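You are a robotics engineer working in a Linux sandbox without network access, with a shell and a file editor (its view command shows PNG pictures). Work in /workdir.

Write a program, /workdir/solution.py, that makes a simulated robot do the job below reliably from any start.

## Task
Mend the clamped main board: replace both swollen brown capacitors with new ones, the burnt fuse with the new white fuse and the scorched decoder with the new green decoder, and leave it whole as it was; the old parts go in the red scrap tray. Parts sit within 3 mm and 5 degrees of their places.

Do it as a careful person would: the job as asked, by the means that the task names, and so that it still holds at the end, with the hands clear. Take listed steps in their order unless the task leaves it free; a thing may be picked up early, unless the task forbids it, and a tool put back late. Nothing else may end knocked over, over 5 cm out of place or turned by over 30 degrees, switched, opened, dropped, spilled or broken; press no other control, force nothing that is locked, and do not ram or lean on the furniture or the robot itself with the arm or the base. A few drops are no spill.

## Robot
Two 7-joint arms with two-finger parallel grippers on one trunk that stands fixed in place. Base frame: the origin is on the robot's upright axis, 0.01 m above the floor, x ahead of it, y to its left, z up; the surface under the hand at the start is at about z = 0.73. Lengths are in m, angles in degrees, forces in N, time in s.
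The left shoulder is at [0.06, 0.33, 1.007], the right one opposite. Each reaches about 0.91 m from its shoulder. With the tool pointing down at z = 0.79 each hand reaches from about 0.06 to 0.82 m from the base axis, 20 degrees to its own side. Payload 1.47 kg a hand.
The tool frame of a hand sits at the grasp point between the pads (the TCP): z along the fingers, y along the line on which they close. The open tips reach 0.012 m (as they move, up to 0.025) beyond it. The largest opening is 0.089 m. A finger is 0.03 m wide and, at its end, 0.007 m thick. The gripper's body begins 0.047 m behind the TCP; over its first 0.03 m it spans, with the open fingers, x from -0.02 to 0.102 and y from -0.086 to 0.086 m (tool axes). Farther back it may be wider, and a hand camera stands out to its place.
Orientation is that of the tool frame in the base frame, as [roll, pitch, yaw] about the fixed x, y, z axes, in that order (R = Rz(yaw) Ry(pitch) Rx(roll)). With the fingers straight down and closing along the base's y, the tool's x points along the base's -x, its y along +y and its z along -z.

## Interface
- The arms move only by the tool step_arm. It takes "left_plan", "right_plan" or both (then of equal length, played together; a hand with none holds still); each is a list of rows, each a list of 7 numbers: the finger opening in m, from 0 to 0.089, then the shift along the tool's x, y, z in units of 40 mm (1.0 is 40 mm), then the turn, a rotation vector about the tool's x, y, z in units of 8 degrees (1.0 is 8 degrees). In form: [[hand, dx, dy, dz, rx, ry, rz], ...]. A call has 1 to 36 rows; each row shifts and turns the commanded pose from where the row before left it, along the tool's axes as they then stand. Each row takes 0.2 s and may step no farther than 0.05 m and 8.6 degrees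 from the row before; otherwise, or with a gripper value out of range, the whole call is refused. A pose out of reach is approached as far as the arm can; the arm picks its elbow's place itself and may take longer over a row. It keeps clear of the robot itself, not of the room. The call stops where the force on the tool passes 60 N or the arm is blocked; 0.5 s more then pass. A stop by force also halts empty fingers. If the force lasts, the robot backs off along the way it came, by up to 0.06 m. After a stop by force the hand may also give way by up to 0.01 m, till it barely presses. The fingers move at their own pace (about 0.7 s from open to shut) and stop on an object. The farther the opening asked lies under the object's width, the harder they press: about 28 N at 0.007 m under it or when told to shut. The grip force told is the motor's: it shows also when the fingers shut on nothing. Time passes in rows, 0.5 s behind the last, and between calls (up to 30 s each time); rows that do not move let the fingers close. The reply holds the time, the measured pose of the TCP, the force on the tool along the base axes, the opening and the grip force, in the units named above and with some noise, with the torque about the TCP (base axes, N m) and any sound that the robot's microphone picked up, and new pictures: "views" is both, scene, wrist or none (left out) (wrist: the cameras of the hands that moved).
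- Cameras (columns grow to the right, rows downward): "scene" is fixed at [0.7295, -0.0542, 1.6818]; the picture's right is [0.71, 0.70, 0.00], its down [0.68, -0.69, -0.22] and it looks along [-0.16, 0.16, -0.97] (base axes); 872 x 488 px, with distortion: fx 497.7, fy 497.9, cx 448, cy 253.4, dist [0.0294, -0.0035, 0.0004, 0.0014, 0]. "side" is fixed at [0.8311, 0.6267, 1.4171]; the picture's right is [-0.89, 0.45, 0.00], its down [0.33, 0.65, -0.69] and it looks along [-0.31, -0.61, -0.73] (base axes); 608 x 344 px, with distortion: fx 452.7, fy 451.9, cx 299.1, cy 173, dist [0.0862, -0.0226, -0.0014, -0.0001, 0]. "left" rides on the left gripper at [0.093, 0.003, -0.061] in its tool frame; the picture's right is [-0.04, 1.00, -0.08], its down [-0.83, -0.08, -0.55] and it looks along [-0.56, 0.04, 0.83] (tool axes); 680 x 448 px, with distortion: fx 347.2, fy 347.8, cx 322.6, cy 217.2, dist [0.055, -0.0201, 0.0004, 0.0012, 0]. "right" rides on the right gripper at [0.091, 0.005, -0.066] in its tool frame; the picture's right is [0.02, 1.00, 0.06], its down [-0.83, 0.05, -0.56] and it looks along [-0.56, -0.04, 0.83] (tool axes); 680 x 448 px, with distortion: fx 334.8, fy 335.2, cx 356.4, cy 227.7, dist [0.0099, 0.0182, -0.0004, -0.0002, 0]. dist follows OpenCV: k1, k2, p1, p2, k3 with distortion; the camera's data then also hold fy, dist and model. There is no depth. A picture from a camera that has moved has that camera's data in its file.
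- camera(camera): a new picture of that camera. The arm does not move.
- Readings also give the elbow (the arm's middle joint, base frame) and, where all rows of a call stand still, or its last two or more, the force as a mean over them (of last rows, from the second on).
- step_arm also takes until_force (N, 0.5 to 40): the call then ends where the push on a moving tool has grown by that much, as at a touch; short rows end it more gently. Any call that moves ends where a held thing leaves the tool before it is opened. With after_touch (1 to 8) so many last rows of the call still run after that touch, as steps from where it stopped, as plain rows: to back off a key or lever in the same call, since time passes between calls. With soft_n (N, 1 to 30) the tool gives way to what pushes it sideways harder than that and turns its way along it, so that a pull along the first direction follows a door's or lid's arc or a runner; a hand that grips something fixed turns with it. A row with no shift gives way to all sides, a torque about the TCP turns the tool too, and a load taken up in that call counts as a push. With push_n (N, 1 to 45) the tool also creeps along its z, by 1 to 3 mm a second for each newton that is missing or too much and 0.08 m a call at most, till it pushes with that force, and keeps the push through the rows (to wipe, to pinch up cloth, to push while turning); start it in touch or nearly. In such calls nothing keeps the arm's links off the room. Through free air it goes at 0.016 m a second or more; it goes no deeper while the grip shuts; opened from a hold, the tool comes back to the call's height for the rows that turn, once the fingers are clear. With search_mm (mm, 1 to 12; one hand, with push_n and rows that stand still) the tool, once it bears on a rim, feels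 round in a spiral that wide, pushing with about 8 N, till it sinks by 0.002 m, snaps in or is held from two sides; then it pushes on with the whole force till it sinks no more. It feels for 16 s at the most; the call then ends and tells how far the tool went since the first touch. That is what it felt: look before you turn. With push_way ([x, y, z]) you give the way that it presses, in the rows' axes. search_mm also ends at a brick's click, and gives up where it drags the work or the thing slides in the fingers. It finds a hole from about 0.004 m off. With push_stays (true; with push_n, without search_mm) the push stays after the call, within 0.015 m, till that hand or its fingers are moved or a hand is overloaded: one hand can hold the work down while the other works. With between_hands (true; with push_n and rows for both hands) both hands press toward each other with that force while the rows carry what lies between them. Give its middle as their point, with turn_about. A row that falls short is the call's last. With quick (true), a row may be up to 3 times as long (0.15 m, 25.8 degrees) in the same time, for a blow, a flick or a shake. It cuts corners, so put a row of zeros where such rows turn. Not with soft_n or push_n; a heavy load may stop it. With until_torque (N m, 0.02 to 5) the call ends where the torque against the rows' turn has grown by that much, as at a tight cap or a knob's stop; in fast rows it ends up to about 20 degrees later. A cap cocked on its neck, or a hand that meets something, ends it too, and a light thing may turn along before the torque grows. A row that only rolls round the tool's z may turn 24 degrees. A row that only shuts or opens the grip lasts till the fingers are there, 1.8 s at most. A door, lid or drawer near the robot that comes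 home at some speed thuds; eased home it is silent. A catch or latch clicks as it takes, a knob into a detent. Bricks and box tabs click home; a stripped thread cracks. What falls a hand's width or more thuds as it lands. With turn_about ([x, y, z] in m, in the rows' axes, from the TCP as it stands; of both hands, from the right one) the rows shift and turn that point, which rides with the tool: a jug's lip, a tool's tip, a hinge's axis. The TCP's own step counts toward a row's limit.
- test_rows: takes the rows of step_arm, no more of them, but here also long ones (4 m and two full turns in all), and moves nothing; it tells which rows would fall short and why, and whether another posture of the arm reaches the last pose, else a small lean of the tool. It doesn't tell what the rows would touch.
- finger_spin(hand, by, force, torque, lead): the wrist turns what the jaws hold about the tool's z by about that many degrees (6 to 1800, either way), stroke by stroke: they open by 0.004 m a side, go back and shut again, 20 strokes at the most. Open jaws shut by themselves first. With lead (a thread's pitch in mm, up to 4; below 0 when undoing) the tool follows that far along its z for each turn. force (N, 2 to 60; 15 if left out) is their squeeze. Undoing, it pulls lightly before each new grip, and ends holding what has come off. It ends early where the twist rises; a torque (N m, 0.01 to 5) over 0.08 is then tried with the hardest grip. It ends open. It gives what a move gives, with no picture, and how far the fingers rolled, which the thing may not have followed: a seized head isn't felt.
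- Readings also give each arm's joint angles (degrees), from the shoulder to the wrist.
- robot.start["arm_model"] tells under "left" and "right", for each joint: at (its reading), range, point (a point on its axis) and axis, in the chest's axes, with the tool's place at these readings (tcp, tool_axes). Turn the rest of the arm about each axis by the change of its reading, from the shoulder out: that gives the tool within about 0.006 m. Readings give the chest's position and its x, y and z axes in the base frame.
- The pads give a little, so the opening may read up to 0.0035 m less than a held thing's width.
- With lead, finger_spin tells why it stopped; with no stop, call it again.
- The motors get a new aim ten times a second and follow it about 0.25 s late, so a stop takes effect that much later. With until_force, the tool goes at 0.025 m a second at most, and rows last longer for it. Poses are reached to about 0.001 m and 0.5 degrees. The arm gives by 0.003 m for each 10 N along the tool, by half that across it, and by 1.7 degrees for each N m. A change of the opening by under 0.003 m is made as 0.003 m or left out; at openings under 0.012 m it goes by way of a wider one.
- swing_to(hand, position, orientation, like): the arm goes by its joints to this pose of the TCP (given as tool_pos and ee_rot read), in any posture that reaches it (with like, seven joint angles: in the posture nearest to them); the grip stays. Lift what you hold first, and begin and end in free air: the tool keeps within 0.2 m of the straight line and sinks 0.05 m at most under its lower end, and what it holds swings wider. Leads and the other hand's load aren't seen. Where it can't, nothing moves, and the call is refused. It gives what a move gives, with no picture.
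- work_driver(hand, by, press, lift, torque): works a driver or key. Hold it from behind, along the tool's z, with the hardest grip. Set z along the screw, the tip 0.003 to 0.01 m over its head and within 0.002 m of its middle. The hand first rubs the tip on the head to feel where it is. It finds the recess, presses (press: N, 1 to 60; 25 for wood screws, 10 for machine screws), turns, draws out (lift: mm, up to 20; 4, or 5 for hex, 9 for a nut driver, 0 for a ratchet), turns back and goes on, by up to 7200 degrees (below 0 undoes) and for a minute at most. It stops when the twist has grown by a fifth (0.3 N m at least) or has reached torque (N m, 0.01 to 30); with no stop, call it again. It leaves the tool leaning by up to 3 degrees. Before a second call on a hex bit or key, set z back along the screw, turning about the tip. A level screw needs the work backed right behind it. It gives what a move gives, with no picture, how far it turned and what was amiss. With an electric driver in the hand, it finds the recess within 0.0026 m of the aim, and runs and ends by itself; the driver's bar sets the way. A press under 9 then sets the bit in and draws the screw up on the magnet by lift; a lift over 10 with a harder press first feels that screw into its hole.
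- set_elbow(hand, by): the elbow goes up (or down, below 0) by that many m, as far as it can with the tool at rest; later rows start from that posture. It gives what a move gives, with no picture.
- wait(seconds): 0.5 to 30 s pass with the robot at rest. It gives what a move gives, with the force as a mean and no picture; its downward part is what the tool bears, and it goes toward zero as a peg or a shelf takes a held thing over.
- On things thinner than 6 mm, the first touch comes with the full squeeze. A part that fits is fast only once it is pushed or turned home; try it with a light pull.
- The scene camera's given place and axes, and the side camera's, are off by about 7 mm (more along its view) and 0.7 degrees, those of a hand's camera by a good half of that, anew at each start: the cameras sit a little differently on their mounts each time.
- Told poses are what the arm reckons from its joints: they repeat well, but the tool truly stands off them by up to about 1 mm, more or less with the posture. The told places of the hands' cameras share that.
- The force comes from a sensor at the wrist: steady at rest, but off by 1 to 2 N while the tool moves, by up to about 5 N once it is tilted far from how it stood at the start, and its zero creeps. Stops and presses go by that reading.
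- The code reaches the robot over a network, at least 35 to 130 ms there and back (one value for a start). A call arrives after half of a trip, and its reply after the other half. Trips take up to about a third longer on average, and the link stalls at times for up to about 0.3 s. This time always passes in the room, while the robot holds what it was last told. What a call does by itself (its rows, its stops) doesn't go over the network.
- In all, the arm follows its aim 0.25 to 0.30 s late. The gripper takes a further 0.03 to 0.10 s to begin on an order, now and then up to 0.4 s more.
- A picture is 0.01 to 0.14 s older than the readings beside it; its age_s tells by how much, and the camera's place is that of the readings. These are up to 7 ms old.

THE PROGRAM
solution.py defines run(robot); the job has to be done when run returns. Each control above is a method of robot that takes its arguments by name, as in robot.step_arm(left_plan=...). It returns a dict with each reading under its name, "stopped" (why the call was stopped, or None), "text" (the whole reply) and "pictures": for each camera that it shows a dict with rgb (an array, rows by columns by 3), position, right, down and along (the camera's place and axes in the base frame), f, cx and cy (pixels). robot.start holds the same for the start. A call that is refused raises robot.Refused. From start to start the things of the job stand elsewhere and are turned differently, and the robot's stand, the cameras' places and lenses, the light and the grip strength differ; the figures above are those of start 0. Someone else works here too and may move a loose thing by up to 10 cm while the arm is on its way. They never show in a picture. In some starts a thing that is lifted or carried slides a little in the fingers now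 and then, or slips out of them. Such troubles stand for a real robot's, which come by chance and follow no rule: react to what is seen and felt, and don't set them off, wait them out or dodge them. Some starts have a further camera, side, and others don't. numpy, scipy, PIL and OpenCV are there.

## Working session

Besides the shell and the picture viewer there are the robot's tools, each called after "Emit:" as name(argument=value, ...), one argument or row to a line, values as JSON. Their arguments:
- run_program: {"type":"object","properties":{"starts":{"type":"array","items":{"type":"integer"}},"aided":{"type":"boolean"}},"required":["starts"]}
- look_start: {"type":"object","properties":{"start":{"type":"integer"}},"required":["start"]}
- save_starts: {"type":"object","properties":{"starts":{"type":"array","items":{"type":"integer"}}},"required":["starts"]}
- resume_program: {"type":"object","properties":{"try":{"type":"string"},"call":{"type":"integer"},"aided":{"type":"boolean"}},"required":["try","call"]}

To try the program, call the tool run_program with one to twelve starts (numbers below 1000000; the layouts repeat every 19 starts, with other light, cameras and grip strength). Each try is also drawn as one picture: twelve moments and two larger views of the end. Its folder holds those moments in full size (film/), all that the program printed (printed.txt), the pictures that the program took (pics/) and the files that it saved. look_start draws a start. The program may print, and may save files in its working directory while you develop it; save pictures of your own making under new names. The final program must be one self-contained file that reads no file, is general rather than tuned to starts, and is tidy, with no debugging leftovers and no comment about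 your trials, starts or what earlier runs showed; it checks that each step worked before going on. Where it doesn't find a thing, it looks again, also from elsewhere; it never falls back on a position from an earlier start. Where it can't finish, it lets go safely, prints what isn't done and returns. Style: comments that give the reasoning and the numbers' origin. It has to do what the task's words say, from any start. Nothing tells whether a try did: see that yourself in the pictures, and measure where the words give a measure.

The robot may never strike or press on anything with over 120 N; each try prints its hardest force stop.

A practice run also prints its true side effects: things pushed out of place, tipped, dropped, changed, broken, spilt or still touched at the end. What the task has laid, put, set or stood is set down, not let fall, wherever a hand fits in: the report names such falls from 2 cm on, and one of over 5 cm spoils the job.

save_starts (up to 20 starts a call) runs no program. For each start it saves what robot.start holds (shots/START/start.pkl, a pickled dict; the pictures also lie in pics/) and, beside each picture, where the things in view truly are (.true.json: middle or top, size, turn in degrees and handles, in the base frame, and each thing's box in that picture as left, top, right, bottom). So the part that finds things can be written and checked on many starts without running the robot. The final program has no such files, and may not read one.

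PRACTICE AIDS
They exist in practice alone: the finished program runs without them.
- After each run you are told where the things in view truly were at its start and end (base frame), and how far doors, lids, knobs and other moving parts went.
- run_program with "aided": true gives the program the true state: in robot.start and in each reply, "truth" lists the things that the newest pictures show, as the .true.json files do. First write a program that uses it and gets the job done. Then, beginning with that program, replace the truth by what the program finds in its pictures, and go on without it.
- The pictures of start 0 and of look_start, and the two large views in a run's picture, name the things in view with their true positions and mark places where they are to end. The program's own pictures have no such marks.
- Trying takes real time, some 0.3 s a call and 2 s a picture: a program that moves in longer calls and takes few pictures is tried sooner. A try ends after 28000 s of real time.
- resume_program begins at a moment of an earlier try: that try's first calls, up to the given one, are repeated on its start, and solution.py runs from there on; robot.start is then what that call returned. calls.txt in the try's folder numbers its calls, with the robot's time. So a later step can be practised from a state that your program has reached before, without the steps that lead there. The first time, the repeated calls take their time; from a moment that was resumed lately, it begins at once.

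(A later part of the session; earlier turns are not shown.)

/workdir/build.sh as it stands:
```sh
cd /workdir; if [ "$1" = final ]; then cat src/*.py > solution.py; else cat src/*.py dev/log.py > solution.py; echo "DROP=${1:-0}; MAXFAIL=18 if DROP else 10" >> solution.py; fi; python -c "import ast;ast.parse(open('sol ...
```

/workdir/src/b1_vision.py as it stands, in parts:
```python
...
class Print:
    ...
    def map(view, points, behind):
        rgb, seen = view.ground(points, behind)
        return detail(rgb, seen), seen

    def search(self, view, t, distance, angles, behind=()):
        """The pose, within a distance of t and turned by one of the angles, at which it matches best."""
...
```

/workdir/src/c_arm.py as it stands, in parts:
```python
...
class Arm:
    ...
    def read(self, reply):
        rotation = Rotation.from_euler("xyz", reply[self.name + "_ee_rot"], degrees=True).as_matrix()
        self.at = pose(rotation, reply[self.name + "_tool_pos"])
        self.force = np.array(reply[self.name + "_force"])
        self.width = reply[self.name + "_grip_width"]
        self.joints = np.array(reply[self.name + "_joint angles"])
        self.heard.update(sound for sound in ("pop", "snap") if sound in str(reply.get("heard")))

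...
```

View /workdir/runs/037_start150/film.png

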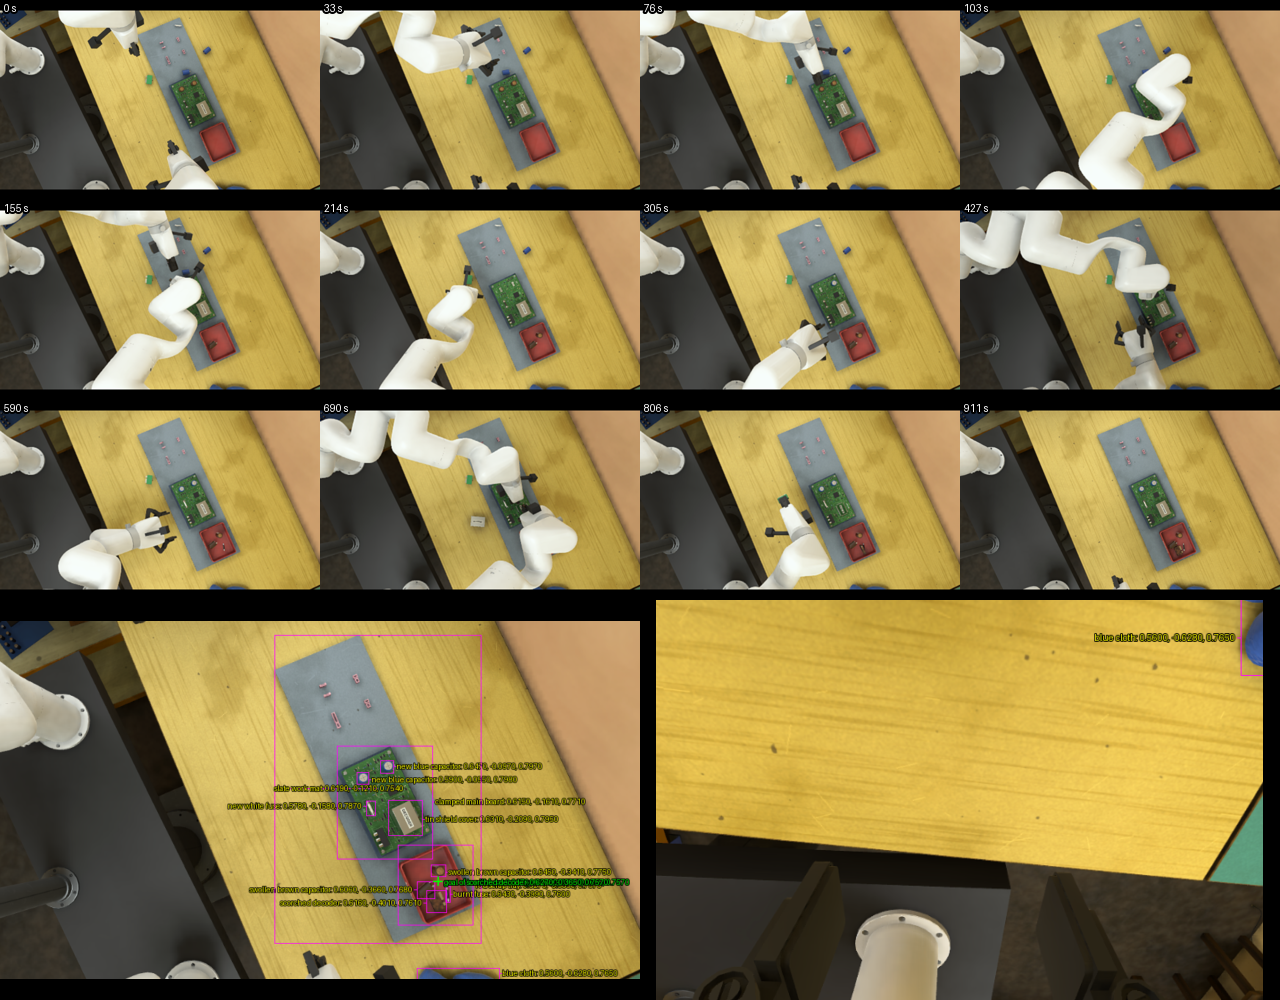

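View /workdir/runs/037_start145/film.png

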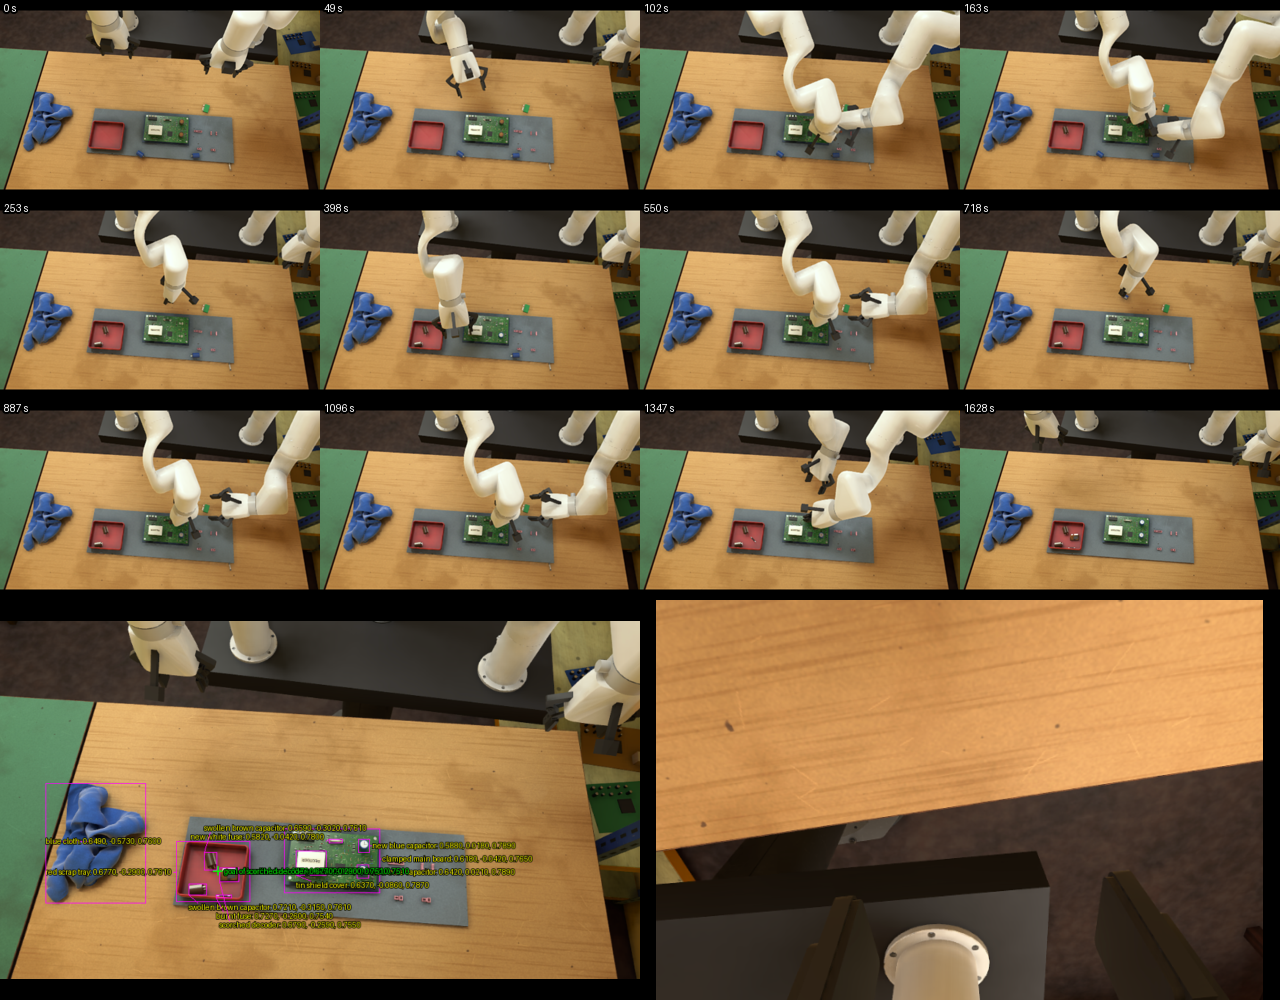

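```bash
cd /workdir && ls runs/037_start150 runs/037_start150/film && head -5 runs/037_start150/calls.txt && grep -c . runs/037_start150/calls.txt && ls runs/037_start150/pics | grep png | tr '\n' ' '; cat dev/v2.py
```

```text
runs/037_start150:
calls.txt
film
film.png
pics
printed.txt
solution.py

runs/037_start150/film:
00_0s.png
01_33s.png
02_76s.png
03_103s.png
04_155s.png
05_214s.png
06_305s.png
07_427s.png
08_590s.png
09_690s.png
10_806s.png
11_911s.png
1 3.7 s swing_to
2 7.3 s swing_to
3 7.4 s camera
4 9.6 s swing_to
5 9.6 s camera
612
000_left.png 000_right.png 000_scene.png 000_side.png 004_scene.png 006_left.png 010_left.png 013_left.png 018_left.png 023_left.png 026_left.png 029_left.png 034_right.png 037_right.png 041_right.png 044_right.png 048_right.png 050_right.png 053_right.png 055_right.png 062_left.png 070_right.png 098_right.png 100_right.png 102_right.png 108_left.png 116_right.png 142_right.png 145_right.png 149_right.png 152_right.png 154_right.png 158_right.png 178_right.png 180_right.png 186_left.png 197_left.png 200_left.png 201_right.png 216_right.png 222_right.png 223_left.png 238_right.png 242_left.png 244_left.png 248_right.png 253_right.png 272_right.png 274_right.png 280_right.png 291_right.png 294_right.png 295_left.png 308_left.png 313_left.png 314_right.png 328_right.png 330_right.png 336_left.png 344_right.png 374_right.png 376_right.png 381_left.png 385_left.png 390_left.png 402_left.png 409_left.png 410_right.png 439_right.png 441_right.png 446_left.png 454_right.png 484_right.png 487_right.png 492_left.png 500_right.png 527_right.png 529_right.png 534_left.png 536_left.png 541_left.png 543_left.png 546_left.png 565_left.png 568_left.png 573_left.png 582_left.png 585_left.png 586_right.png 599_right.png 604_right.png 605_left.png 615_right.png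 617_right.png 622_right.png 631_right.png 639_right.png 640_left.png # v2.py RUN ZOOM R COLS x,y,z pics... : crops round a point from a run without logs
from off import *
import json
R=sorted(glob.glob('/workdir/runs/'+sys.argv[1]+'*'))[0]; S,r,cols=float(sys.argv[2]),int(sys.argv[3]),int(sys.argv[4]); c=np.array(sys.argv[5].split(','),float)/1000; ims=[]
for n in sys.argv[6:]:
    f=glob.glob(R+'/pics/%s_*.png'%n)[0]; p=json.load(open(f[:-3]+'json')); p['rgb']=cv2.imread(f)[:,:,::-1]; v=View(p); u=v.project(c)
    im=cv2.warpAffine(np.ascontiguousarray(p['rgb']),np.array([[S,0,-(u[0]-r)*S],[0,S,-(u[1]-r)*S]]),(int(2*r*S),)*2,flags=cv2.INTER_CUBIC); cv2.putText(im,n,(3,14),0,.5,(255,255,0),1); ims.append(im)
mont(ims,cols)
```

```bash
cd /workdir/dev && python v2.py 037_start150 4 50 3 590,-95,790 013 041 410 605 640 295 && cp ../pics/m.png ../pics/m150.png 2>/dev/null || ls pics | head; cd ..; ls runs/037_start145/pics | grep png | sed 's/_left.png/L/; s/_right.png/R/' | tr '\n' ' '; awk '{print $1,$2,$4}' runs/037_start145/calls.txt | grep camera | awk '{printf "%s:%d ", $1,$2}'
```

```text
000L 000R 000_scene.png 000_side.png 004_scene.png 006L 010L 013L 018L 023L 026L 029L 034R 037R 042R 048R 051R 054R 057R 059R 065L 074R 1009L 1014L 1015R 1031R 1033R 1038L 1046R 1074R 1076R 1081L 1089R 1113R 1115R 1119L 1121L 1127L 1136L 1139L 113R 1140R 1152R 1157R 1158L 116R 1170R 1172R 1176R 1186R 118R 1191R 1192L 124L 133R 168R 170R 175R 177R 179R 184R 204R 206R 211R 221R 224R 225L 239L 248L 249R 280L 281R 317R 321R 327L 329L 334L 349L 353L 354R 371R 376R 377L 406R 407L 409R 410L 437R 438L 440R 441L 468R 469L 471R 472L 499R 500L 508R 522L 525L 530R 532R 534R 538R 557R 559R 565L 574L 578L 579R 592R 597R 598L 623R 624L 626R 627L 653R 654L 656R 657L 684R 685L 687R 688L 714R 715L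 723R 731L 734L 737R 741L 743L 746L 749R 753L 757R 759R 764L 774L 777L 778R 791R 797R 798L 823R 824L 827R 828L 854R 855L 857R 858L 885R 886L 888R 889L 915R 916L 946R 948R 953L 961R 983R 985R 990L 992L 997L 3:7 5:9 8:13 11:17 15:22 19:27 22:31 24:34 28:41 31:44 35:49 40:56 43:59 45:64 47:70 49:73 54:82 61:91 94:134 96:136 98:139 103:147 111:159 142:196 144:199 148:204 150:206 152:211 156:217 174:244 176:247 180:252 189:268 192:272 193:272 206:292 214:310 215:310 244:350 245:350 279:394 282:398 288:407 290:409 295:416 308:442 311:447 312:447 328:479 333:489 334:489 361:526 362:526 364:529 365:529 391:565 392:566 394:568 395:568 421:603 422:603 424:605 425:605 451:637 452:637 459:649 473:669 476:674 480:682 482:684 484:688 488:692 506:722 508:724 514:736 523:753 526:757 527:758 540:779 545:789 546:789 570:819 571:819 573:822 574:822 599:856 600:856 602:858 603:858 629:890 630:890 632:893 633:893 659:927 660:928 667:939 675:953 678:958 681:963 685:970 687:972 690:976 693:982 696:990 700:999 702:1001 707:1009 717:1027 720:1032 721:1032 733:1049 739:1061 740:1061 765:1093 766:1093 768:1095 769:1095 795:1130 796:1130 798:1133 799:1133 825:1165 826:1165 828:1167 829:1167 855:1202 856:1202 885:1237 887:1239 892:1246 900:1257 921:1286 923:1289 928:1296 930:1298 935:1307 947:1328 952:1339 953:1339 968:1362 970:1364 975:1371 983:1382 1010:1418 1012:1421 1017:1429 1025:1440 1049:1477 1051:1479 1055:1486 1057:1488 1062:1494 1071:1509 1074:1514 1075:1514 1087:1534 1092:1544 1093:1544 1105:1564 1107:1567 1111:1571 1120:1588 1125:1596 1126:1597 
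```

```bash
cd /workdir && cmp solution.py dev/final_037.py && echo same; ls pics | head; cd dev && python v2.py 037_start145 3 50 4 588,18,790 376 377 406 407 597 598 623 624 797 798 915 916 && cp ../pics/m.png ../pics/m145.png
```

```text
same
m.png
m1.png
m150.png
m2.png
```

View /workdir/pics/m150.png

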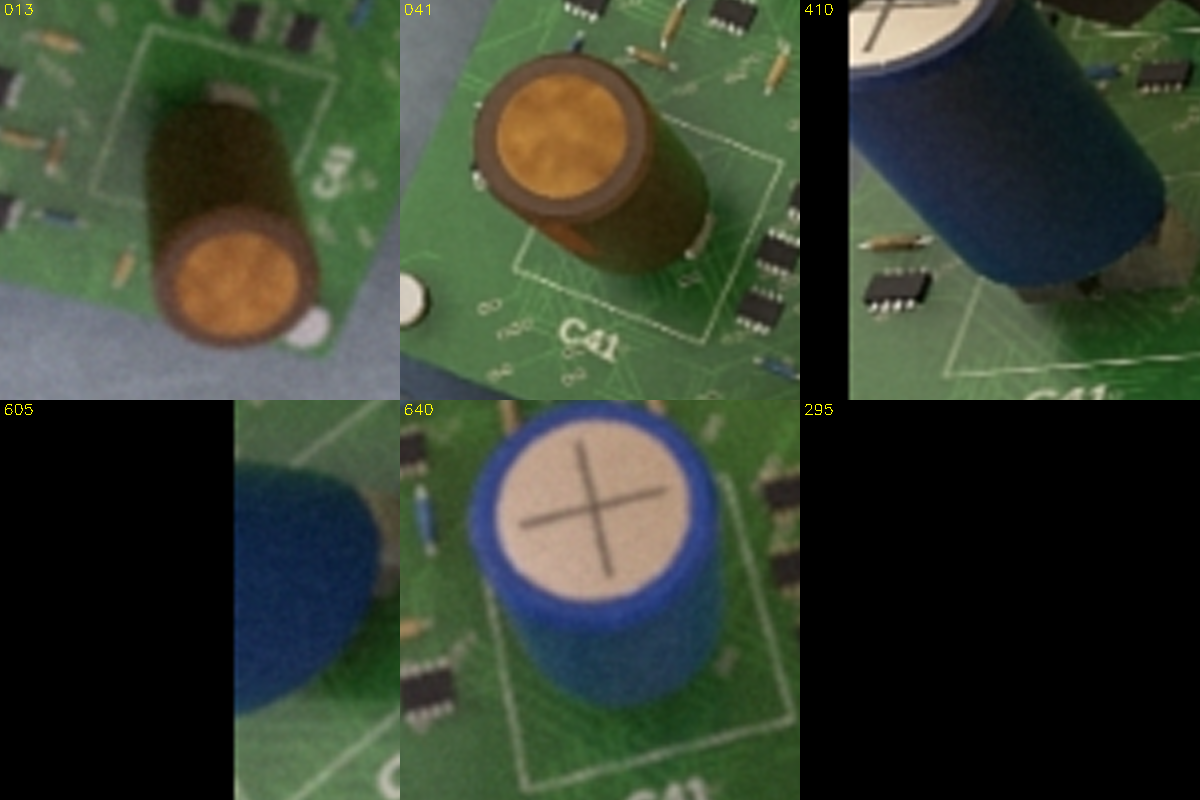

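```bash
cd /workdir && cat > dev/snappop.py <<'E'
import glob,re,collections
n=0; sounds=collections.Counter()
for f in sorted(glob.glob('runs/*/log.txt')):
    L=open(f).read().split('\n'); last=None; step=''
    for i,l in enumerate(L):
        if l.startswith('# >>') and any(k in l for k in('remove','uncover','fit_new')): last=None; step=l
        if l.startswith('#'): continue
        m=re.search(r"\[[^\]]*(snap|pop)[^\]]*\]|(a |the )?\w*(snap|pop).*$",l)
        if m: sounds[re.sub(r'[\d.]+','N',m.group(0))[:90]]+=1
        if 'pop' in l and (last is not None or 'snap' in l): print(f,step,'|',L[last if last is not None else i][:150],'|',l[:150])
        if 'snap' in l: last=i; n+=1
print(n); print(sounds.most_common(12))
E
python dev/snappop.py | tail -20 | cut -c1-420; sed -n 205,300p runs/037_start150/calls.txt | awk '{printf "%s:%s%s ",$1,$2,($4=="step_arm"?"":$4)}'
```

```text
runs/009_start4/log.txt  | 274 367.1 step_ R 3 {'push_n': 20, 'search_mm': 4} [0.5834, -0.0268, 0.8076] F [-0.3, 0.4, 1.3] w 0.0057 q [10, 32, 11, 108, 57, 37, -114] stopped in  | 379 545.2 step_ R 1  [0.6337, -0.0734, 0.8171] F [-0.6, -1.5, -3.0] w 0.008 q [25, 40, -1, 85, 1, 55, 116]  {'heard': 'pop'}
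runs/009_start4/log.txt  | 387 556.7 step_ R 1  [0.6334, -0.074, 0.8162] F [6.7, 4.3, 10.6] w 0.008 q [25, 38, -1, 87, 1, 52, 115]  {'heard': 'snap'} | 389 558.4 step_ R 1  [0.6342, -0.0737, 0.816] F [-2.4, -1.3, -2.5] w 0.008 q [25, 40, -1, 85, 1, 54, 115]  {'heard': 'pop'}
runs/009_start4/log.txt  | 400 574.0 step_ R 1  [0.6342, -0.0737, 0.8159] F [5.5, 3.1, 10.7] w 0.008 q [25, 39, -1, 86, 1, 53, 115]  {'heard': 'snap'} | 403 576.4 step_ R 1  [0.6348, -0.0731, 0.8182] F [-1.2, 0.3, -4.3] w 0.008 q [25, 40, -1, 84, 1, 55, 115]  {'heard': 'pop'}
runs/009_start4/log.txt  | 412 590.5 step_ R 1  [0.6345, -0.0737, 0.8158] F [4.0, 2.1, 7.7] w 0.008 q [25, 39, -2, 86, 1, 53, 115]  {'heard': 'snap'} | 414 592.2 step_ R 1  [0.6352, -0.0735, 0.816] F [-1.7, -0.7, -2.4] w 0.008 q [25, 40, -2, 84, 1, 55, 115]  {'heard': 'pop'}
runs/009_start4/log.txt  | 481 677.4 step_ R 3 {'push_n': 20, 'search_mm': 4} [0.6354, -0.0738, 0.8159] F [-0.7, 0.1, -0.3] w 0.0076 q [27, 40, -4, 85, 3, 54, 114] stopped in ro | 484 679.9 step_ R 1  [0.6356, -0.0735, 0.8188] F [-2.8, -0.9, -1.0] w 0.0076 q [27, 40, -4, 84, 3, 55, 114]  {'heard': 'pop'}
runs/010_start4/log.txt  | 21 33.8 step_ R 1  [0.6337, -0.0733, 0.8103] F [3.7, 1.9, 35.3] w 0.0584 q [23, 39, 1, 87, -1, 51, 26]  {'heard': 'snap'} | 62 94.1 step_ R 16 {'until_force': 3} [0.6344, -0.072, 0.8489] F [0.4, 0.2, 0.4] w 0.0584 q [22, 37, 1, 83, 0, 59, 26] stopped in row 5 (right hand): 
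runs/014_start3/log.txt # >> remove (seat:cover) | 408 691.9 st R 1  [618.8 -69.0 815.8] F [-1.5 -0.7 -1.8] w 41.3  snap | 416 699.2 st R 1  [620.8 -69.4 824.2] F [0.3 0.0 -0.2] w 41.3  pop
runs/015_start3/log.txt # >> remove (seat:cover) | 323 551.2 st R 13  [618.5 -67.1 818.6] F [-1.0 1.1 1.2] w 8.2  snap | 346 584.3 st R 1  [619.1 -66.5 823.0] F [-1.4 0.1 1.6] w 8.2  pop
runs/015_start3/log.txt # >> remove (seat:cover) | 358 605.9 st R 13  [618.2 -66.8 818.1] F [0.5 0.4 2.5] w 8.2  snap | 384 649.8 st R 1  [618.2 -66.2 822.1] F [0.4 -1.1 0.0] w 8.2  pop
runs/015_start3/log.txt # >> remove (seat:cover) | 396 672.1 st R 13  [618.0 -66.9 818.3] F [2.6 1.7 1.9] w 8.2  snap | 419 705.8 st R 1  [618.4 -66.6 820.6] F [0.3 0.0 0.0] w 8.2  pop
runs/015_start3/log.txt # >> remove (seat:cover) | 432 729.1 st R 1  [618.0 -66.5 818.4] F [2.8 0.7 3.0] w 8.2  snap | 454 763.6 st R 1  [618.2 -65.8 820.8] F [-1.7 0.2 0.6] w 8.2  pop
runs/015_start3/log.txt # >> remove (seat:cover) | 469 792.0 st R 13  [617.7 -66.1 817.9] F [3.1 0.9 2.6] w 8.2  snap | 490 821.4 st R 1  [618.3 -66.1 821.6] F [-2.3 -0.5 0.7] w 8.2  pop
runs/015_start3/log.txt # >> remove (seat:cover) | 506 853.2 st R 13  [617.4 -66.3 817.4] F [2.0 1.0 4.0] w 8.2  snap | 527 883.5 st R 1  [618.5 -66.2 824.0] F [-1.4 -0.2 1.0] w 8.2  pop
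runs/015_start3/log.txt # >> remove (seat:cover) | 540 905.7 st R 1  [617.5 -67.0 818.8] F [2.6 1.8 3.4] w 8.2  snap | 562 944.8 st R 1  [616.8 -67.0 818.3] F [1.1 0.1 0.0] w 8.2  pop
runs/015_start3/log.txt # >> remove (seat:cover) | 577 968.4 st R 13  [617.1 -67.0 818.1] F [3.2 1.7 -0.1] w 8.2  snap | 597 1000.4 st R 1  [616.5 -66.8 818.9] F [2.0 0.4 0.3] w 8.2  pop
runs/015_start3/log.txt # >> remove (seat:cover) | 599 1002.0 st R 1  [616.9 -66.8 818.9] F [-0.5 1.1 -2.1] w 8.2  snap | 600 1002.8 st R 1  [617.6 -66.2 823.0] F [-2.7 -1.3 0.9] w 8.2  pop
runs/015_start3/log.txt # >> remove (seat:cover) | 613 1028.1 st R 13  [616.8 -66.8 818.8] F [1.1 0.8 3.1] w 8.2  snap | 633 1059.0 st R 1  [616.4 -66.4 817.7] F [1.6 0.2 0.3] w 8.2  pop
runs/015_start3/log.txt # >> remove (seat:cover) | 664 1118.1 st R 13  [616.6 -66.6 817.6] F [3.7 2.2 1.6] w 8.2  snap | 684 1146.0 st R 1  [617.1 -66.3 821.5] F [-1.6 0.7 0.6] w 8.2  pop
272
[('pop', 313), ('snap', 257), ("pop'}", 19), ("snap'}", 13), ('snap home" % seatNnewNname)', 1), ('snap home', 1)]
205:305.2camera 206:307.5swing_to 207:309.8swing_to 208:310.8 209:310.8camera 210:313.0 211:313.1camera 212:315.4 213:317.6swing_to 214:319.4swing_to 215:319.4camera 216:320.2 217:322.7swing_to 218:324.0 219:324.1camera 220:325.5 221:328.4 222:331.6 223:332.6 224:334.2 225:335.6 226:338.2swing_to 227:339.4 228:341.4 229:343.3 230:344.1 231:345.1 232:346.1 233:347.3 234:348.8 235:350.4 236:353.7swing_to 237:353.8camera 238:356.0 239:356.1camera 240:358.4 241:359.5 242:362.2swing_to 243:363.4 244:363.4camera 245:364.8 246:367.8 247:370.8 248:374.0 249:375.1 250:376.7 251:378.1 252:382.5swing_to 253:383.5 254:383.5camera 255:385.2 256:387.5swing_to 257:387.5camera 258:387.6camera 259:388.8 260:390.1 261:393.1 262:393.8 263:395.0 264:396.8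 265:397.8 266:398.9 267:401.1swing_to 268:403.8swing_to 269:404.9 270:404.9camera 271:408.7 272:409.5 273:413.0swing_to 274:414.2 275:414.2camera 276:414.3camera 277:418.1 278:421.1 279:424.1 280:427.1 281:429.0 282:429.8 283:430.7 284:431.9 285:433.0 286:435.5swing_to 287:436.8 288:440.9swing_to 289:440.9camera 290:442.8swing_to 291:442.9camera 292:445.4swing_to 293:446.6 294:449.7swing_to 295:450.7 296:450.7camera 297:453.3 298:454.9 299:455.7 300:456.5 
```

View /workdir/pics/m145.png

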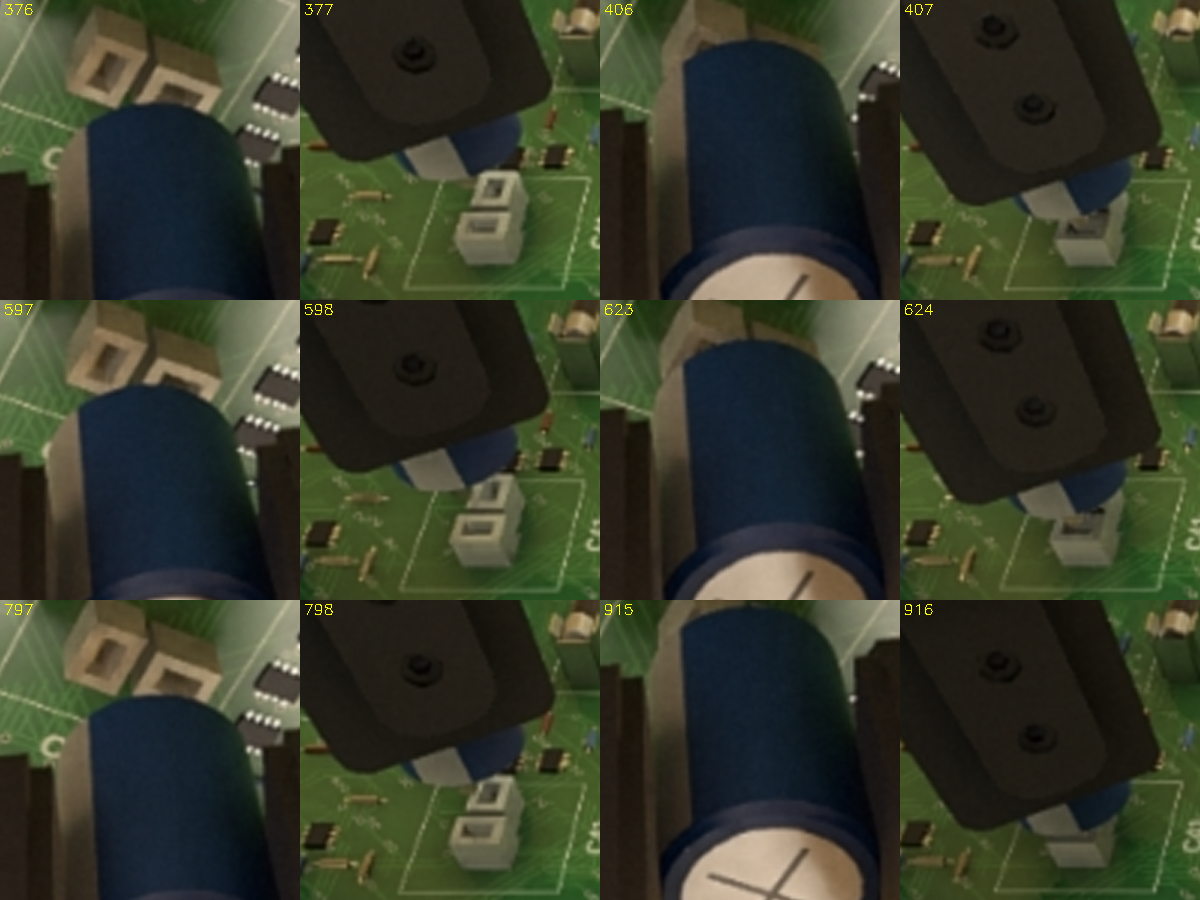

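```bash
cd /workdir && cmp solution.py dev/final_037.py && cat src/a_geometry.py src/b1_vision.py src/b2_parts.py src/b3_bench.py > solution.py && cat >> solution.py <<'E'


def run(robot):
    def show(r): print(r['time'], [(h[0], r[h+'_tool_pos'], r[h+'_force'], r[h+'_grip_width']) for h in (hand,)], r.get('heard'))
    s = robot.start
    hand = min(('left', 'right'), key=lambda h: s[h+'_grip_width']); show(s)
    R = Rotation.from_euler('xyz', s[hand+'_ee_rot'], degrees=True).as_matrix()
    def go(way, g=0):
        r = robot.step_arm(**{hand+'_plan': [[g, *map(float, np.array(way) @ R / 40), 0, 0, 0]]}); show(r); return r
    for _ in range(6): go([-0.7, -0.2, -1.6])
    go([4.2, 1.2, 9.6])
    go([0, 0, 0], 0.035); go([0, 0, 30], 0.035); go([0, 0, 40], 0.035)
E
sed -n 274,286p runs/037_start150/calls.txt
```

```text
274 414.2 s step_arm
275 414.2 s camera
276 414.3 s camera
277 418.1 s step_arm
278 421.1 s step_arm
279 424.1 s step_arm
280 427.1 s step_arm
281 429.0 s step_arm
282 429.8 s step_arm
283 430.7 s step_arm
284 431.9 s step_arm
285 433.0 s step_arm
286 435.5 s swing_to
```

Emit:
resume_program(
  try="037_start150",
  call=281,
)

```text
start 150: the program ran to its end; ended at 437 s after 10 calls; force stops 0; side effects: none; picture: runs/038_start150/film.png
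truly, at the start (base frame, m): clamped main board middle [0.616, -0.162, 0.771], turned -92.0 degrees; new blue capacitor middle [0.651, -0.038, 0.763], turned 90.0 degrees; new blue capacitor middle [0.778, 0.006, 0.755], turned -168.0 degrees; new white fuse middle [0.72, 0.166, 0.755], turned -33.0 degrees; new green decoder middle [0.491, 0.01, 0.748], turned 56.0 degrees; tin shield cover middle [0.632, -0.21, 0.795], turned -92.0 degrees; swollen brown capacitor middle [0.591, -0.095, 0.796], turned -92.0 degrees; swollen brown capacitor middle [0.648, -0.097, 0.796], turned -92.0 degrees; burnt fuse middle [0.578, -0.158, 0.787], turned -92.0 degrees; red scrap tray top [0.627, -0.365, 0.757], turned -94.0 degrees; red scrap tray middle [0.627, -0.365, 0.767], turned -94.0 degrees; slate work mat middle [0.619, -0.121, 0.754], turned -94.0 degrees
truly, at the end (base frame, m): clamped main board middle [0.616, -0.162, 0.771], turned -92.0 degrees; new blue capacitor middle [0.648, -0.097, 0.797], turned -91.0 degrees; new blue capacitor middle [0.59, -0.095, 0.798], turned -92.0 degrees; new white fuse middle [0.72, 0.166, 0.755], turned -33.0 degrees; new green decoder middle [0.491, 0.01, 0.748], turned 56.0 degrees; tin shield cover middle [0.632, -0.21, 0.795], turned -92.0 degrees; swollen brown capacitor middle [0.645, -0.341, 0.775], turned -92.0 degrees; swollen brown capacitor middle [0.606, -0.366, 0.768], turned -77.0 degrees; burnt fuse middle [0.578, -0.158, 0.787], turned -92.0 degrees; red scrap tray top [0.627, -0.365, 0.757], turned -94.0 degrees; slate work mat middle [0.619, -0.121, 0.754], turned -94.0 degrees; red scrap tray middle [0.627, -0.365, 0.767], turned -94.0 degrees; blue cloth middle [0.56, -0.628, 0.765], its own corners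 [[0.686, -0.686, 0.745], [0.646, -0.608, 0.745], [0.5, -0.561, 0.745], [0.423, -0.7, 0.766]], 28% lying open
429.0 [('l', [0.5908, -0.0963, 0.8257], [1.4, -1.1, -2.0], 0.0216)] snap
429.8 [('l', [0.5909, -0.0966, 0.8266], [0.6, 1.4, 0.1], 0.0216)] None
430.5 [('l', [0.5907, -0.0966, 0.8264], [1.6, 1.5, 1.8], 0.0216)] None
431.3 [('l', [0.5905, -0.0964, 0.8251], [1.6, 2.0, 2.1], 0.0216)] None
432.1 [('l', [0.5903, -0.0962, 0.8252], [2.0, 2.4, 4.4], 0.0216)] None
432.9 [('l', [0.5902, -0.0962, 0.8252], [1.9, 2.5, 5.5], 0.0216)] None
433.6 [('l', [0.5901, -0.0962, 0.8252], [2.6, 3.2, 7.7], 0.0216)] None
434.4 [('l', [0.5909, -0.0961, 0.8266], [2.2, 0.2, -2.6], 0.0216)] None
435.4 [('l', [0.5908, -0.0963, 0.828], [-0.1, -0.1, 0.0], 0.0352)] None
436.2 [('l', [0.5902, -0.0953, 0.8559], [0.4, -0.4, -0.9], 0.0352)] None
437.0 [('l', [0.5898, -0.095, 0.8963], [0.2, 0.0, -0.8], 0.0352)] None
```

```bash
cd /workdir && cp solution.py dev/probe150.py && cp dev/final_037.py solution.py
```

```text
(no output)
```

```bash
cd /workdir && sh build.sh && cat ls2 ev2
```

```text
# ls2 RUN FROM TO : all calls, compact
W=${W:-130} ./lg $1 $2 $3 a | grep -v "measure_held\|register\|measure_loose" | sed -E 's/^[0-9]+:([0-9]+) [0-9.]+ (st )?/\1 /; s/^[0-9]+:# //'
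# ev2 RUN FROM TO : key events, compact
W=260 ./ev $1 $2 $3 | grep -v "fit [^e]\|fit examine \|TOUCH\|measure_off\|plan_pull\|^[0-9]*:lag" | sed -E 's/T\(//g; s/\.[0-9]([] ])/\1/g; s/capacitor/cap/g; s/ [0-9.]+s$//; s/^[0-9]+:([0-9]+) camera (.).*/@\1\2/' | cut -c1-${C:-140} | awk '/^@/{printf "%s ",$0; next}{print}'
```

Emit:
run_program(
  starts=[145,151],
)

```text
start 145: the program ran to its end; ended at 1031 s after 719 calls; force stops 1, the hardest at 60 N; side effects: none; picture: runs/039_start145/film.png
truly, at the start (base frame, m): clamped main board middle [0.616, -0.043, 0.765], turned -86.0 degrees; new blue capacitor middle [0.736, -0.135, 0.757], turned 39.0 degrees; new blue capacitor middle [0.71, 0.089, 0.757], turned -169.0 degrees; new white fuse middle [0.733, 0.238, 0.742], turned -167.0 degrees; new green decoder middle [0.492, 0.122, 0.743], turned 168.0 degrees; tin shield cover middle [0.636, -0.087, 0.787], turned -86.0 degrees; swollen brown capacitor middle [0.586, 0.017, 0.789], turned -86.0 degrees; swollen brown capacitor middle [0.64, 0.02, 0.789], turned -86.0 degrees; burnt fuse middle [0.581, -0.044, 0.78], turned -86.0 degrees; red scrap tray top [0.677, -0.29, 0.751], turned -86.0 degrees; slate work mat middle [0.639, -0.062, 0.748], turned -86.0 degrees; red scrap tray middle [0.677, -0.29, 0.761], turned -86.0 degrees
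truly, at the end (base frame, m): clamped main board middle [0.617, -0.044, 0.765], turned -87.0 degrees; new blue capacitor middle [0.641, 0.02, 0.789], turned -87.0 degrees; new blue capacitor middle [0.587, 0.017, 0.789], turned -86.0 degrees; new white fuse middle [0.581, -0.043, 0.78], turned 93.0 degrees; new green decoder middle [0.636, -0.088, 0.785], turned -86.0 degrees; tin shield cover middle [0.636, -0.088, 0.787], turned -87.0 degrees; swollen brown capacitor middle [0.709, -0.239, 0.761], turned -128.0 degrees; swollen brown capacitor middle [0.696, -0.317, 0.761], turned 78.0 degrees; burnt fuse middle [0.677, -0.302, 0.754], turned -165.0 degrees; scorched decoder middle [0.675, -0.258, 0.755], turned -65.0 degrees; red scrap tray top [0.677, -0.29, 0.751], turned -86.0 degrees; red scrap tray middle [0.677, -0.29, 0.761], turned -86.0 degrees; blue cloth middle [0.649, -0.573, 0.76], its own corners [[0.781, -0.613, 0.74], [0.731, -0.541, 0.74], [0.581, -0.515, 0.74], [0.523, -0.662, 0.761]], 28% lying open
Trouble: the burnt fuse has slipped away
The board is mended.

start 151: the program ran to its end; ended at 1154 s after 741 calls; force stops 1, the hardest at 60 N; side effects: none; picture: runs/039_start151/film.png
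truly, at the start (base frame, m): clamped main board middle [0.644, 0.017, 0.763], turned -86.0 degrees; new blue capacitor middle [0.634, 0.281, 0.755], turned 76.0 degrees; new blue capacitor middle [0.739, 0.134, 0.755], turned -45.0 degrees; new white fuse middle [0.594, 0.267, 0.748], turned -119.0 degrees; new green decoder middle [0.5, 0.223, 0.741], turned 100.0 degrees; tin shield cover middle [0.665, -0.028, 0.786], turned -86.0 degrees; swollen brown capacitor middle [0.613, 0.078, 0.787], turned -86.0 degrees; swollen brown capacitor middle [0.668, 0.082, 0.787], turned -86.0 degrees; burnt fuse middle [0.608, 0.016, 0.778], turned -86.0 degrees; red scrap tray top [0.705, -0.213, 0.749], turned -83.0 degrees; red scrap tray middle [0.705, -0.213, 0.759], turned -83.0 degrees; slate work mat middle [0.654, 0.017, 0.746], turned -83.0 degrees
truly, at the end (base frame, m): clamped main board middle [0.644, 0.018, 0.763], turned -86.0 degrees; new blue capacitor middle [0.613, 0.078, 0.787], turned -86.0 degrees; new blue capacitor middle [0.668, 0.082, 0.787], turned -85.0 degrees; new white fuse middle [0.608, 0.017, 0.778], turned -86.0 degrees; new green decoder middle [0.665, -0.027, 0.784], turned -85.0 degrees; tin shield cover middle [0.665, -0.027, 0.786], turned -86.0 degrees; swollen brown capacitor middle [0.738, -0.209, 0.759], turned -109.0 degrees; swollen brown capacitor middle [0.686, -0.208, 0.759], turned -99.0 degrees; burnt fuse middle [0.72, -0.236, 0.752], turned -106.0 degrees; scorched decoder middle [0.693, -0.245, 0.753], turned -86.0 degrees; red scrap tray top [0.705, -0.212, 0.749], turned -83.0 degrees; blue cloth middle [0.69, -0.493, 0.758], its own corners [[0.824, -0.527, 0.738], [0.771, -0.457, 0.738], [0.619, -0.438,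 0.738], [0.569, -0.589, 0.759]], 28% lying open; red scrap tray middle [0.705, -0.212, 0.759], turned -83.0 degrees
Trouble: the new capacitor has slipped away
The board is mended.
```

```bash
cd /workdir && cp dev/final_037.py solution.py
```

```text
(no output)
```

```bash
cd /workdir && cmp solution.py dev/final_037.py && echo "final in place"; for r in 145 151; do echo == $r; grep -E "^# (>> (set_in|press_home|hand_over|pick_up)|FAILED|sight)|snap" runs/039_start$r/log.txt | sed -E 's/T\(//g; s/held [^o]*off/off/' | cut -c1-110; done; ls runs/037_start151/pics | grep png | sed 's/_left.png/L/; s/_right.png/R/' | tr '\n' ' ' | cut -c1-560
```

```text
final in place
== 145
# >> pick_up (new capacitor [736.7 -137.6 756.1] [-90.0 20.0 155.0]) right Grip([727.2 -157.6 773.7] [180.0 -0
# >> pick_up (new capacitor [466.3 -47.1 748.4] [-90.0 10.0 155.0]) right Grip([474.3 -30.2 766.0] [180.0 -0.0
# >> hand_over (right seat:capacitor)
# >> set_in (left seat:capacitor)
# sight off [-0.1 0.1 13.4] [0.0 -0.0 0.0])
# sight off [0.0 -0.1 2.4] [-0.0 -0.0 -0.0])
# >> press_home (left seat:capacitor)
268 373.8 st L 8 push_n=30.556820421713713 [649.9 16.1 832.2] F [0.1 0.1 31.2] w 0.0  snap
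# >> pick_up (new capacitor [709.5 91.9 756.1] [-90.0 60.0 12.0]) left Grip([713.3 73.6 773.7] [180.0 0.0 -78.
# >> hand_over (left seat:capacitor)
# >> set_in (right seat:capacitor)
# sight off [-0.2 -2.0 13.1] [-0.0 -0.0 0.0])
# sight off [-0.4 0.1 6.4] [-0.0 0.0 -0.0])
# sight off [-0.4 0.1 19.0] [0.0 0.0 -0.0])
# sight off [-0.5 0.2 3.4] [-1.0 -0.0 0.0])
# >> press_home (right seat:capacitor)
408 569.9 st R 8 push_n=37.62710493909534 [585.6 15.6 830.4] F [-0.6 0.1 0.9] w 0.0 stopped in row 3 (right ha
# FAILED in remove the burnt fuse has slipped away
# >> pick_up (new fuse [733.9 237.9 741.0] [0.0 0.0 14.0]) left Grip([728.7 236.6 767.2] [180.0 -40.0 14.0]) 5
# >> set_in (left seat:fuse)
# sight off [-0.1 -0.1 15.7] [0.0 1.0 0.0])
522 741.9 st L 1  [580.4 -37.3 807.0] F [0.1 -2.2 6.2] w 5.5  snap
# >> pick_up (new decoder [492.4 124.0 741.9] [90.0 -0.0 168.0]) left Grip([489.4 109.4 763.1] [180.0 -0.0 -10
# >> hand_over (left seat:decoder)
# >> set_in (right seat:decoder)
# sight off [0.7 -0.5 14.2] [-1.0 -0.0 -1.0])
664 957.7 st R 7 until_=3 [635.7 -86.9 811.5] F [0.4 -0.5 -2.1] w 7.4 stopped in row 7 (right hand): TOUCH sna
# >> pick_up (shield cover [481.2 -169.7 754.8] [-0.0 -0.0 -27.0]) right Grip([481.2 -169.7 774.5] [180.0 0.0 
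# >> set_in (right seat:cover)
# sight off [-0.4 0.6 16.2] [0.0 0.0 0.0])
708 1018.1 st R 1  [634.4 -87.3 804.2] F [-1.0 -2.6 23.2] w 56.6  snap
== 151
# >> pick_up (new capacitor [736.4 131.5 755.3] [90.0 20.0 135.0]) right Grip([722.9 118.1 776.7] [180.0 -40.0
# >> pick_up (new capacitor [488.5 -46.4 747.6] [-90.0 10.0 175.0]) right Grip([490.3 -27.7 765.1] [180.0 -0.0
# >> hand_over (right seat:capacitor)
# >> set_in (left seat:capacitor)
# sight off [-0.4 0.3 14.7] [0.0 0.0 -0.0])
# sight off [0.2 0.3 3.2] [-1.0 0.0 0.0])
# >> press_home (left seat:capacitor)
271 411.8 st L 8 push_n=37.799373351913104 [667.0 82.5 829.1] F [-0.7 -0.8 1.9] w 0.0 stopped in row 4 (left h
# >> pick_up (new capacitor [629.4 282.3 759.4] [165.0 -41.0 -175.0]) left Grip([642.1 276.8 780.2] [-168.0 2.
# FAILED in pick_up the new capacitor has slipped away
# >> pick_up (new capacitor [635.5 282.3 755.3] [-90.0 -80.0 81.0]) left Grip([654.1 279.5 772.8] [180.0 -0.0 
# >> hand_over (left seat:capacitor)
# >> set_in (right seat:capacitor)
# sight off [0.2 -0.7 13.3] [-0.0 0.0 -1.0])
# sight off [-0.6 -0.0 3.3] [-0.0 0.0 -0.0])
# >> press_home (right seat:capacitor)
407 619.8 st R 8 push_n=37.20951489184678 [621.5 83.4 831.2] F [-0.7 -0.9 2.8] w 0.0 stopped in row 8 (right h
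# >> pick_up (new fuse [593.7 267.3 747.7] [0.0 -0.0 61.0]) left Grip([601.1 280.5 773.2] [180.0 -10.0 61.0]) 
# >> pick_up (new fuse [481.4 50.4 740.0] [-0.0 -0.0 1.0]) right Grip([476.0 50.3 766.3] [180.0 -40.0 1.0]) 5.
# >> set_in (right seat:fuse)
# sight off [-0.1 -0.2 17.6] [0.0 -6.0 -180.0])
535 823.1 st R 1  [607.5 14.2 803.9] F [-0.9 -1.0 20.3] w 5.4  snap
# >> pick_up (new decoder [503.3 224.1 741.0] [90.0 0.0 100.0]) left Grip([488.5 221.5 762.1] [-180.0 0.0 -170
# >> hand_over (left seat:decoder)
# >> set_in (right seat:decoder)
# sight off [-0.2 -0.4 14.1] [0.0 0.0 -1.0])
680 1056.7 st R 1  [664.2 -27.4 810.5] F [0.9 0.9 2.8] w 7.5  snap
# >> pick_up (shield cover [481.1 -170.3 753.9] [-0.0 0.0 -46.0]) right Grip([481.1 -170.3 773.7] [-180.0 0.0 
# >> set_in (right seat:cover)
# sight off [0.5 -0.2 14.6] [1.0 -0.0 -0.0])
731 1141.3 st R 1  [664.0 -27.0 804.0] F [2.5 -0.1 20.1] w 57.1  snap
000L 000R 000_scene.png 000_side.png 004_scene.png 006L 010L 013L 018L 023L 027L 030L 035R 038R 043R 049R 053R 055R 058R 060R 066L 077R 113R 115R 117R 123L 132R 168R 171R 176L 178L 183R 187R 209R 212R 217R 227R 231R 232L 245L 254L 255R 281L 282R 315R 321L 325L 327L 330L 334L 347L 349L 352L 357L 369L 372L 377L 386L 390L 391R 407R 412R 413L 444R 445L 479R 481R 486L 494R 517R 519R 524L 526L 529L 533L 554L 556L 562R 575R 582R 583L 607R 609R 614L 622R 650R 652R 657L 665R 689R 691R 695L 697L 701L 711L 714L 715R 727R 733R 734L 749R 751R 755R 765R 771R 772L 
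```

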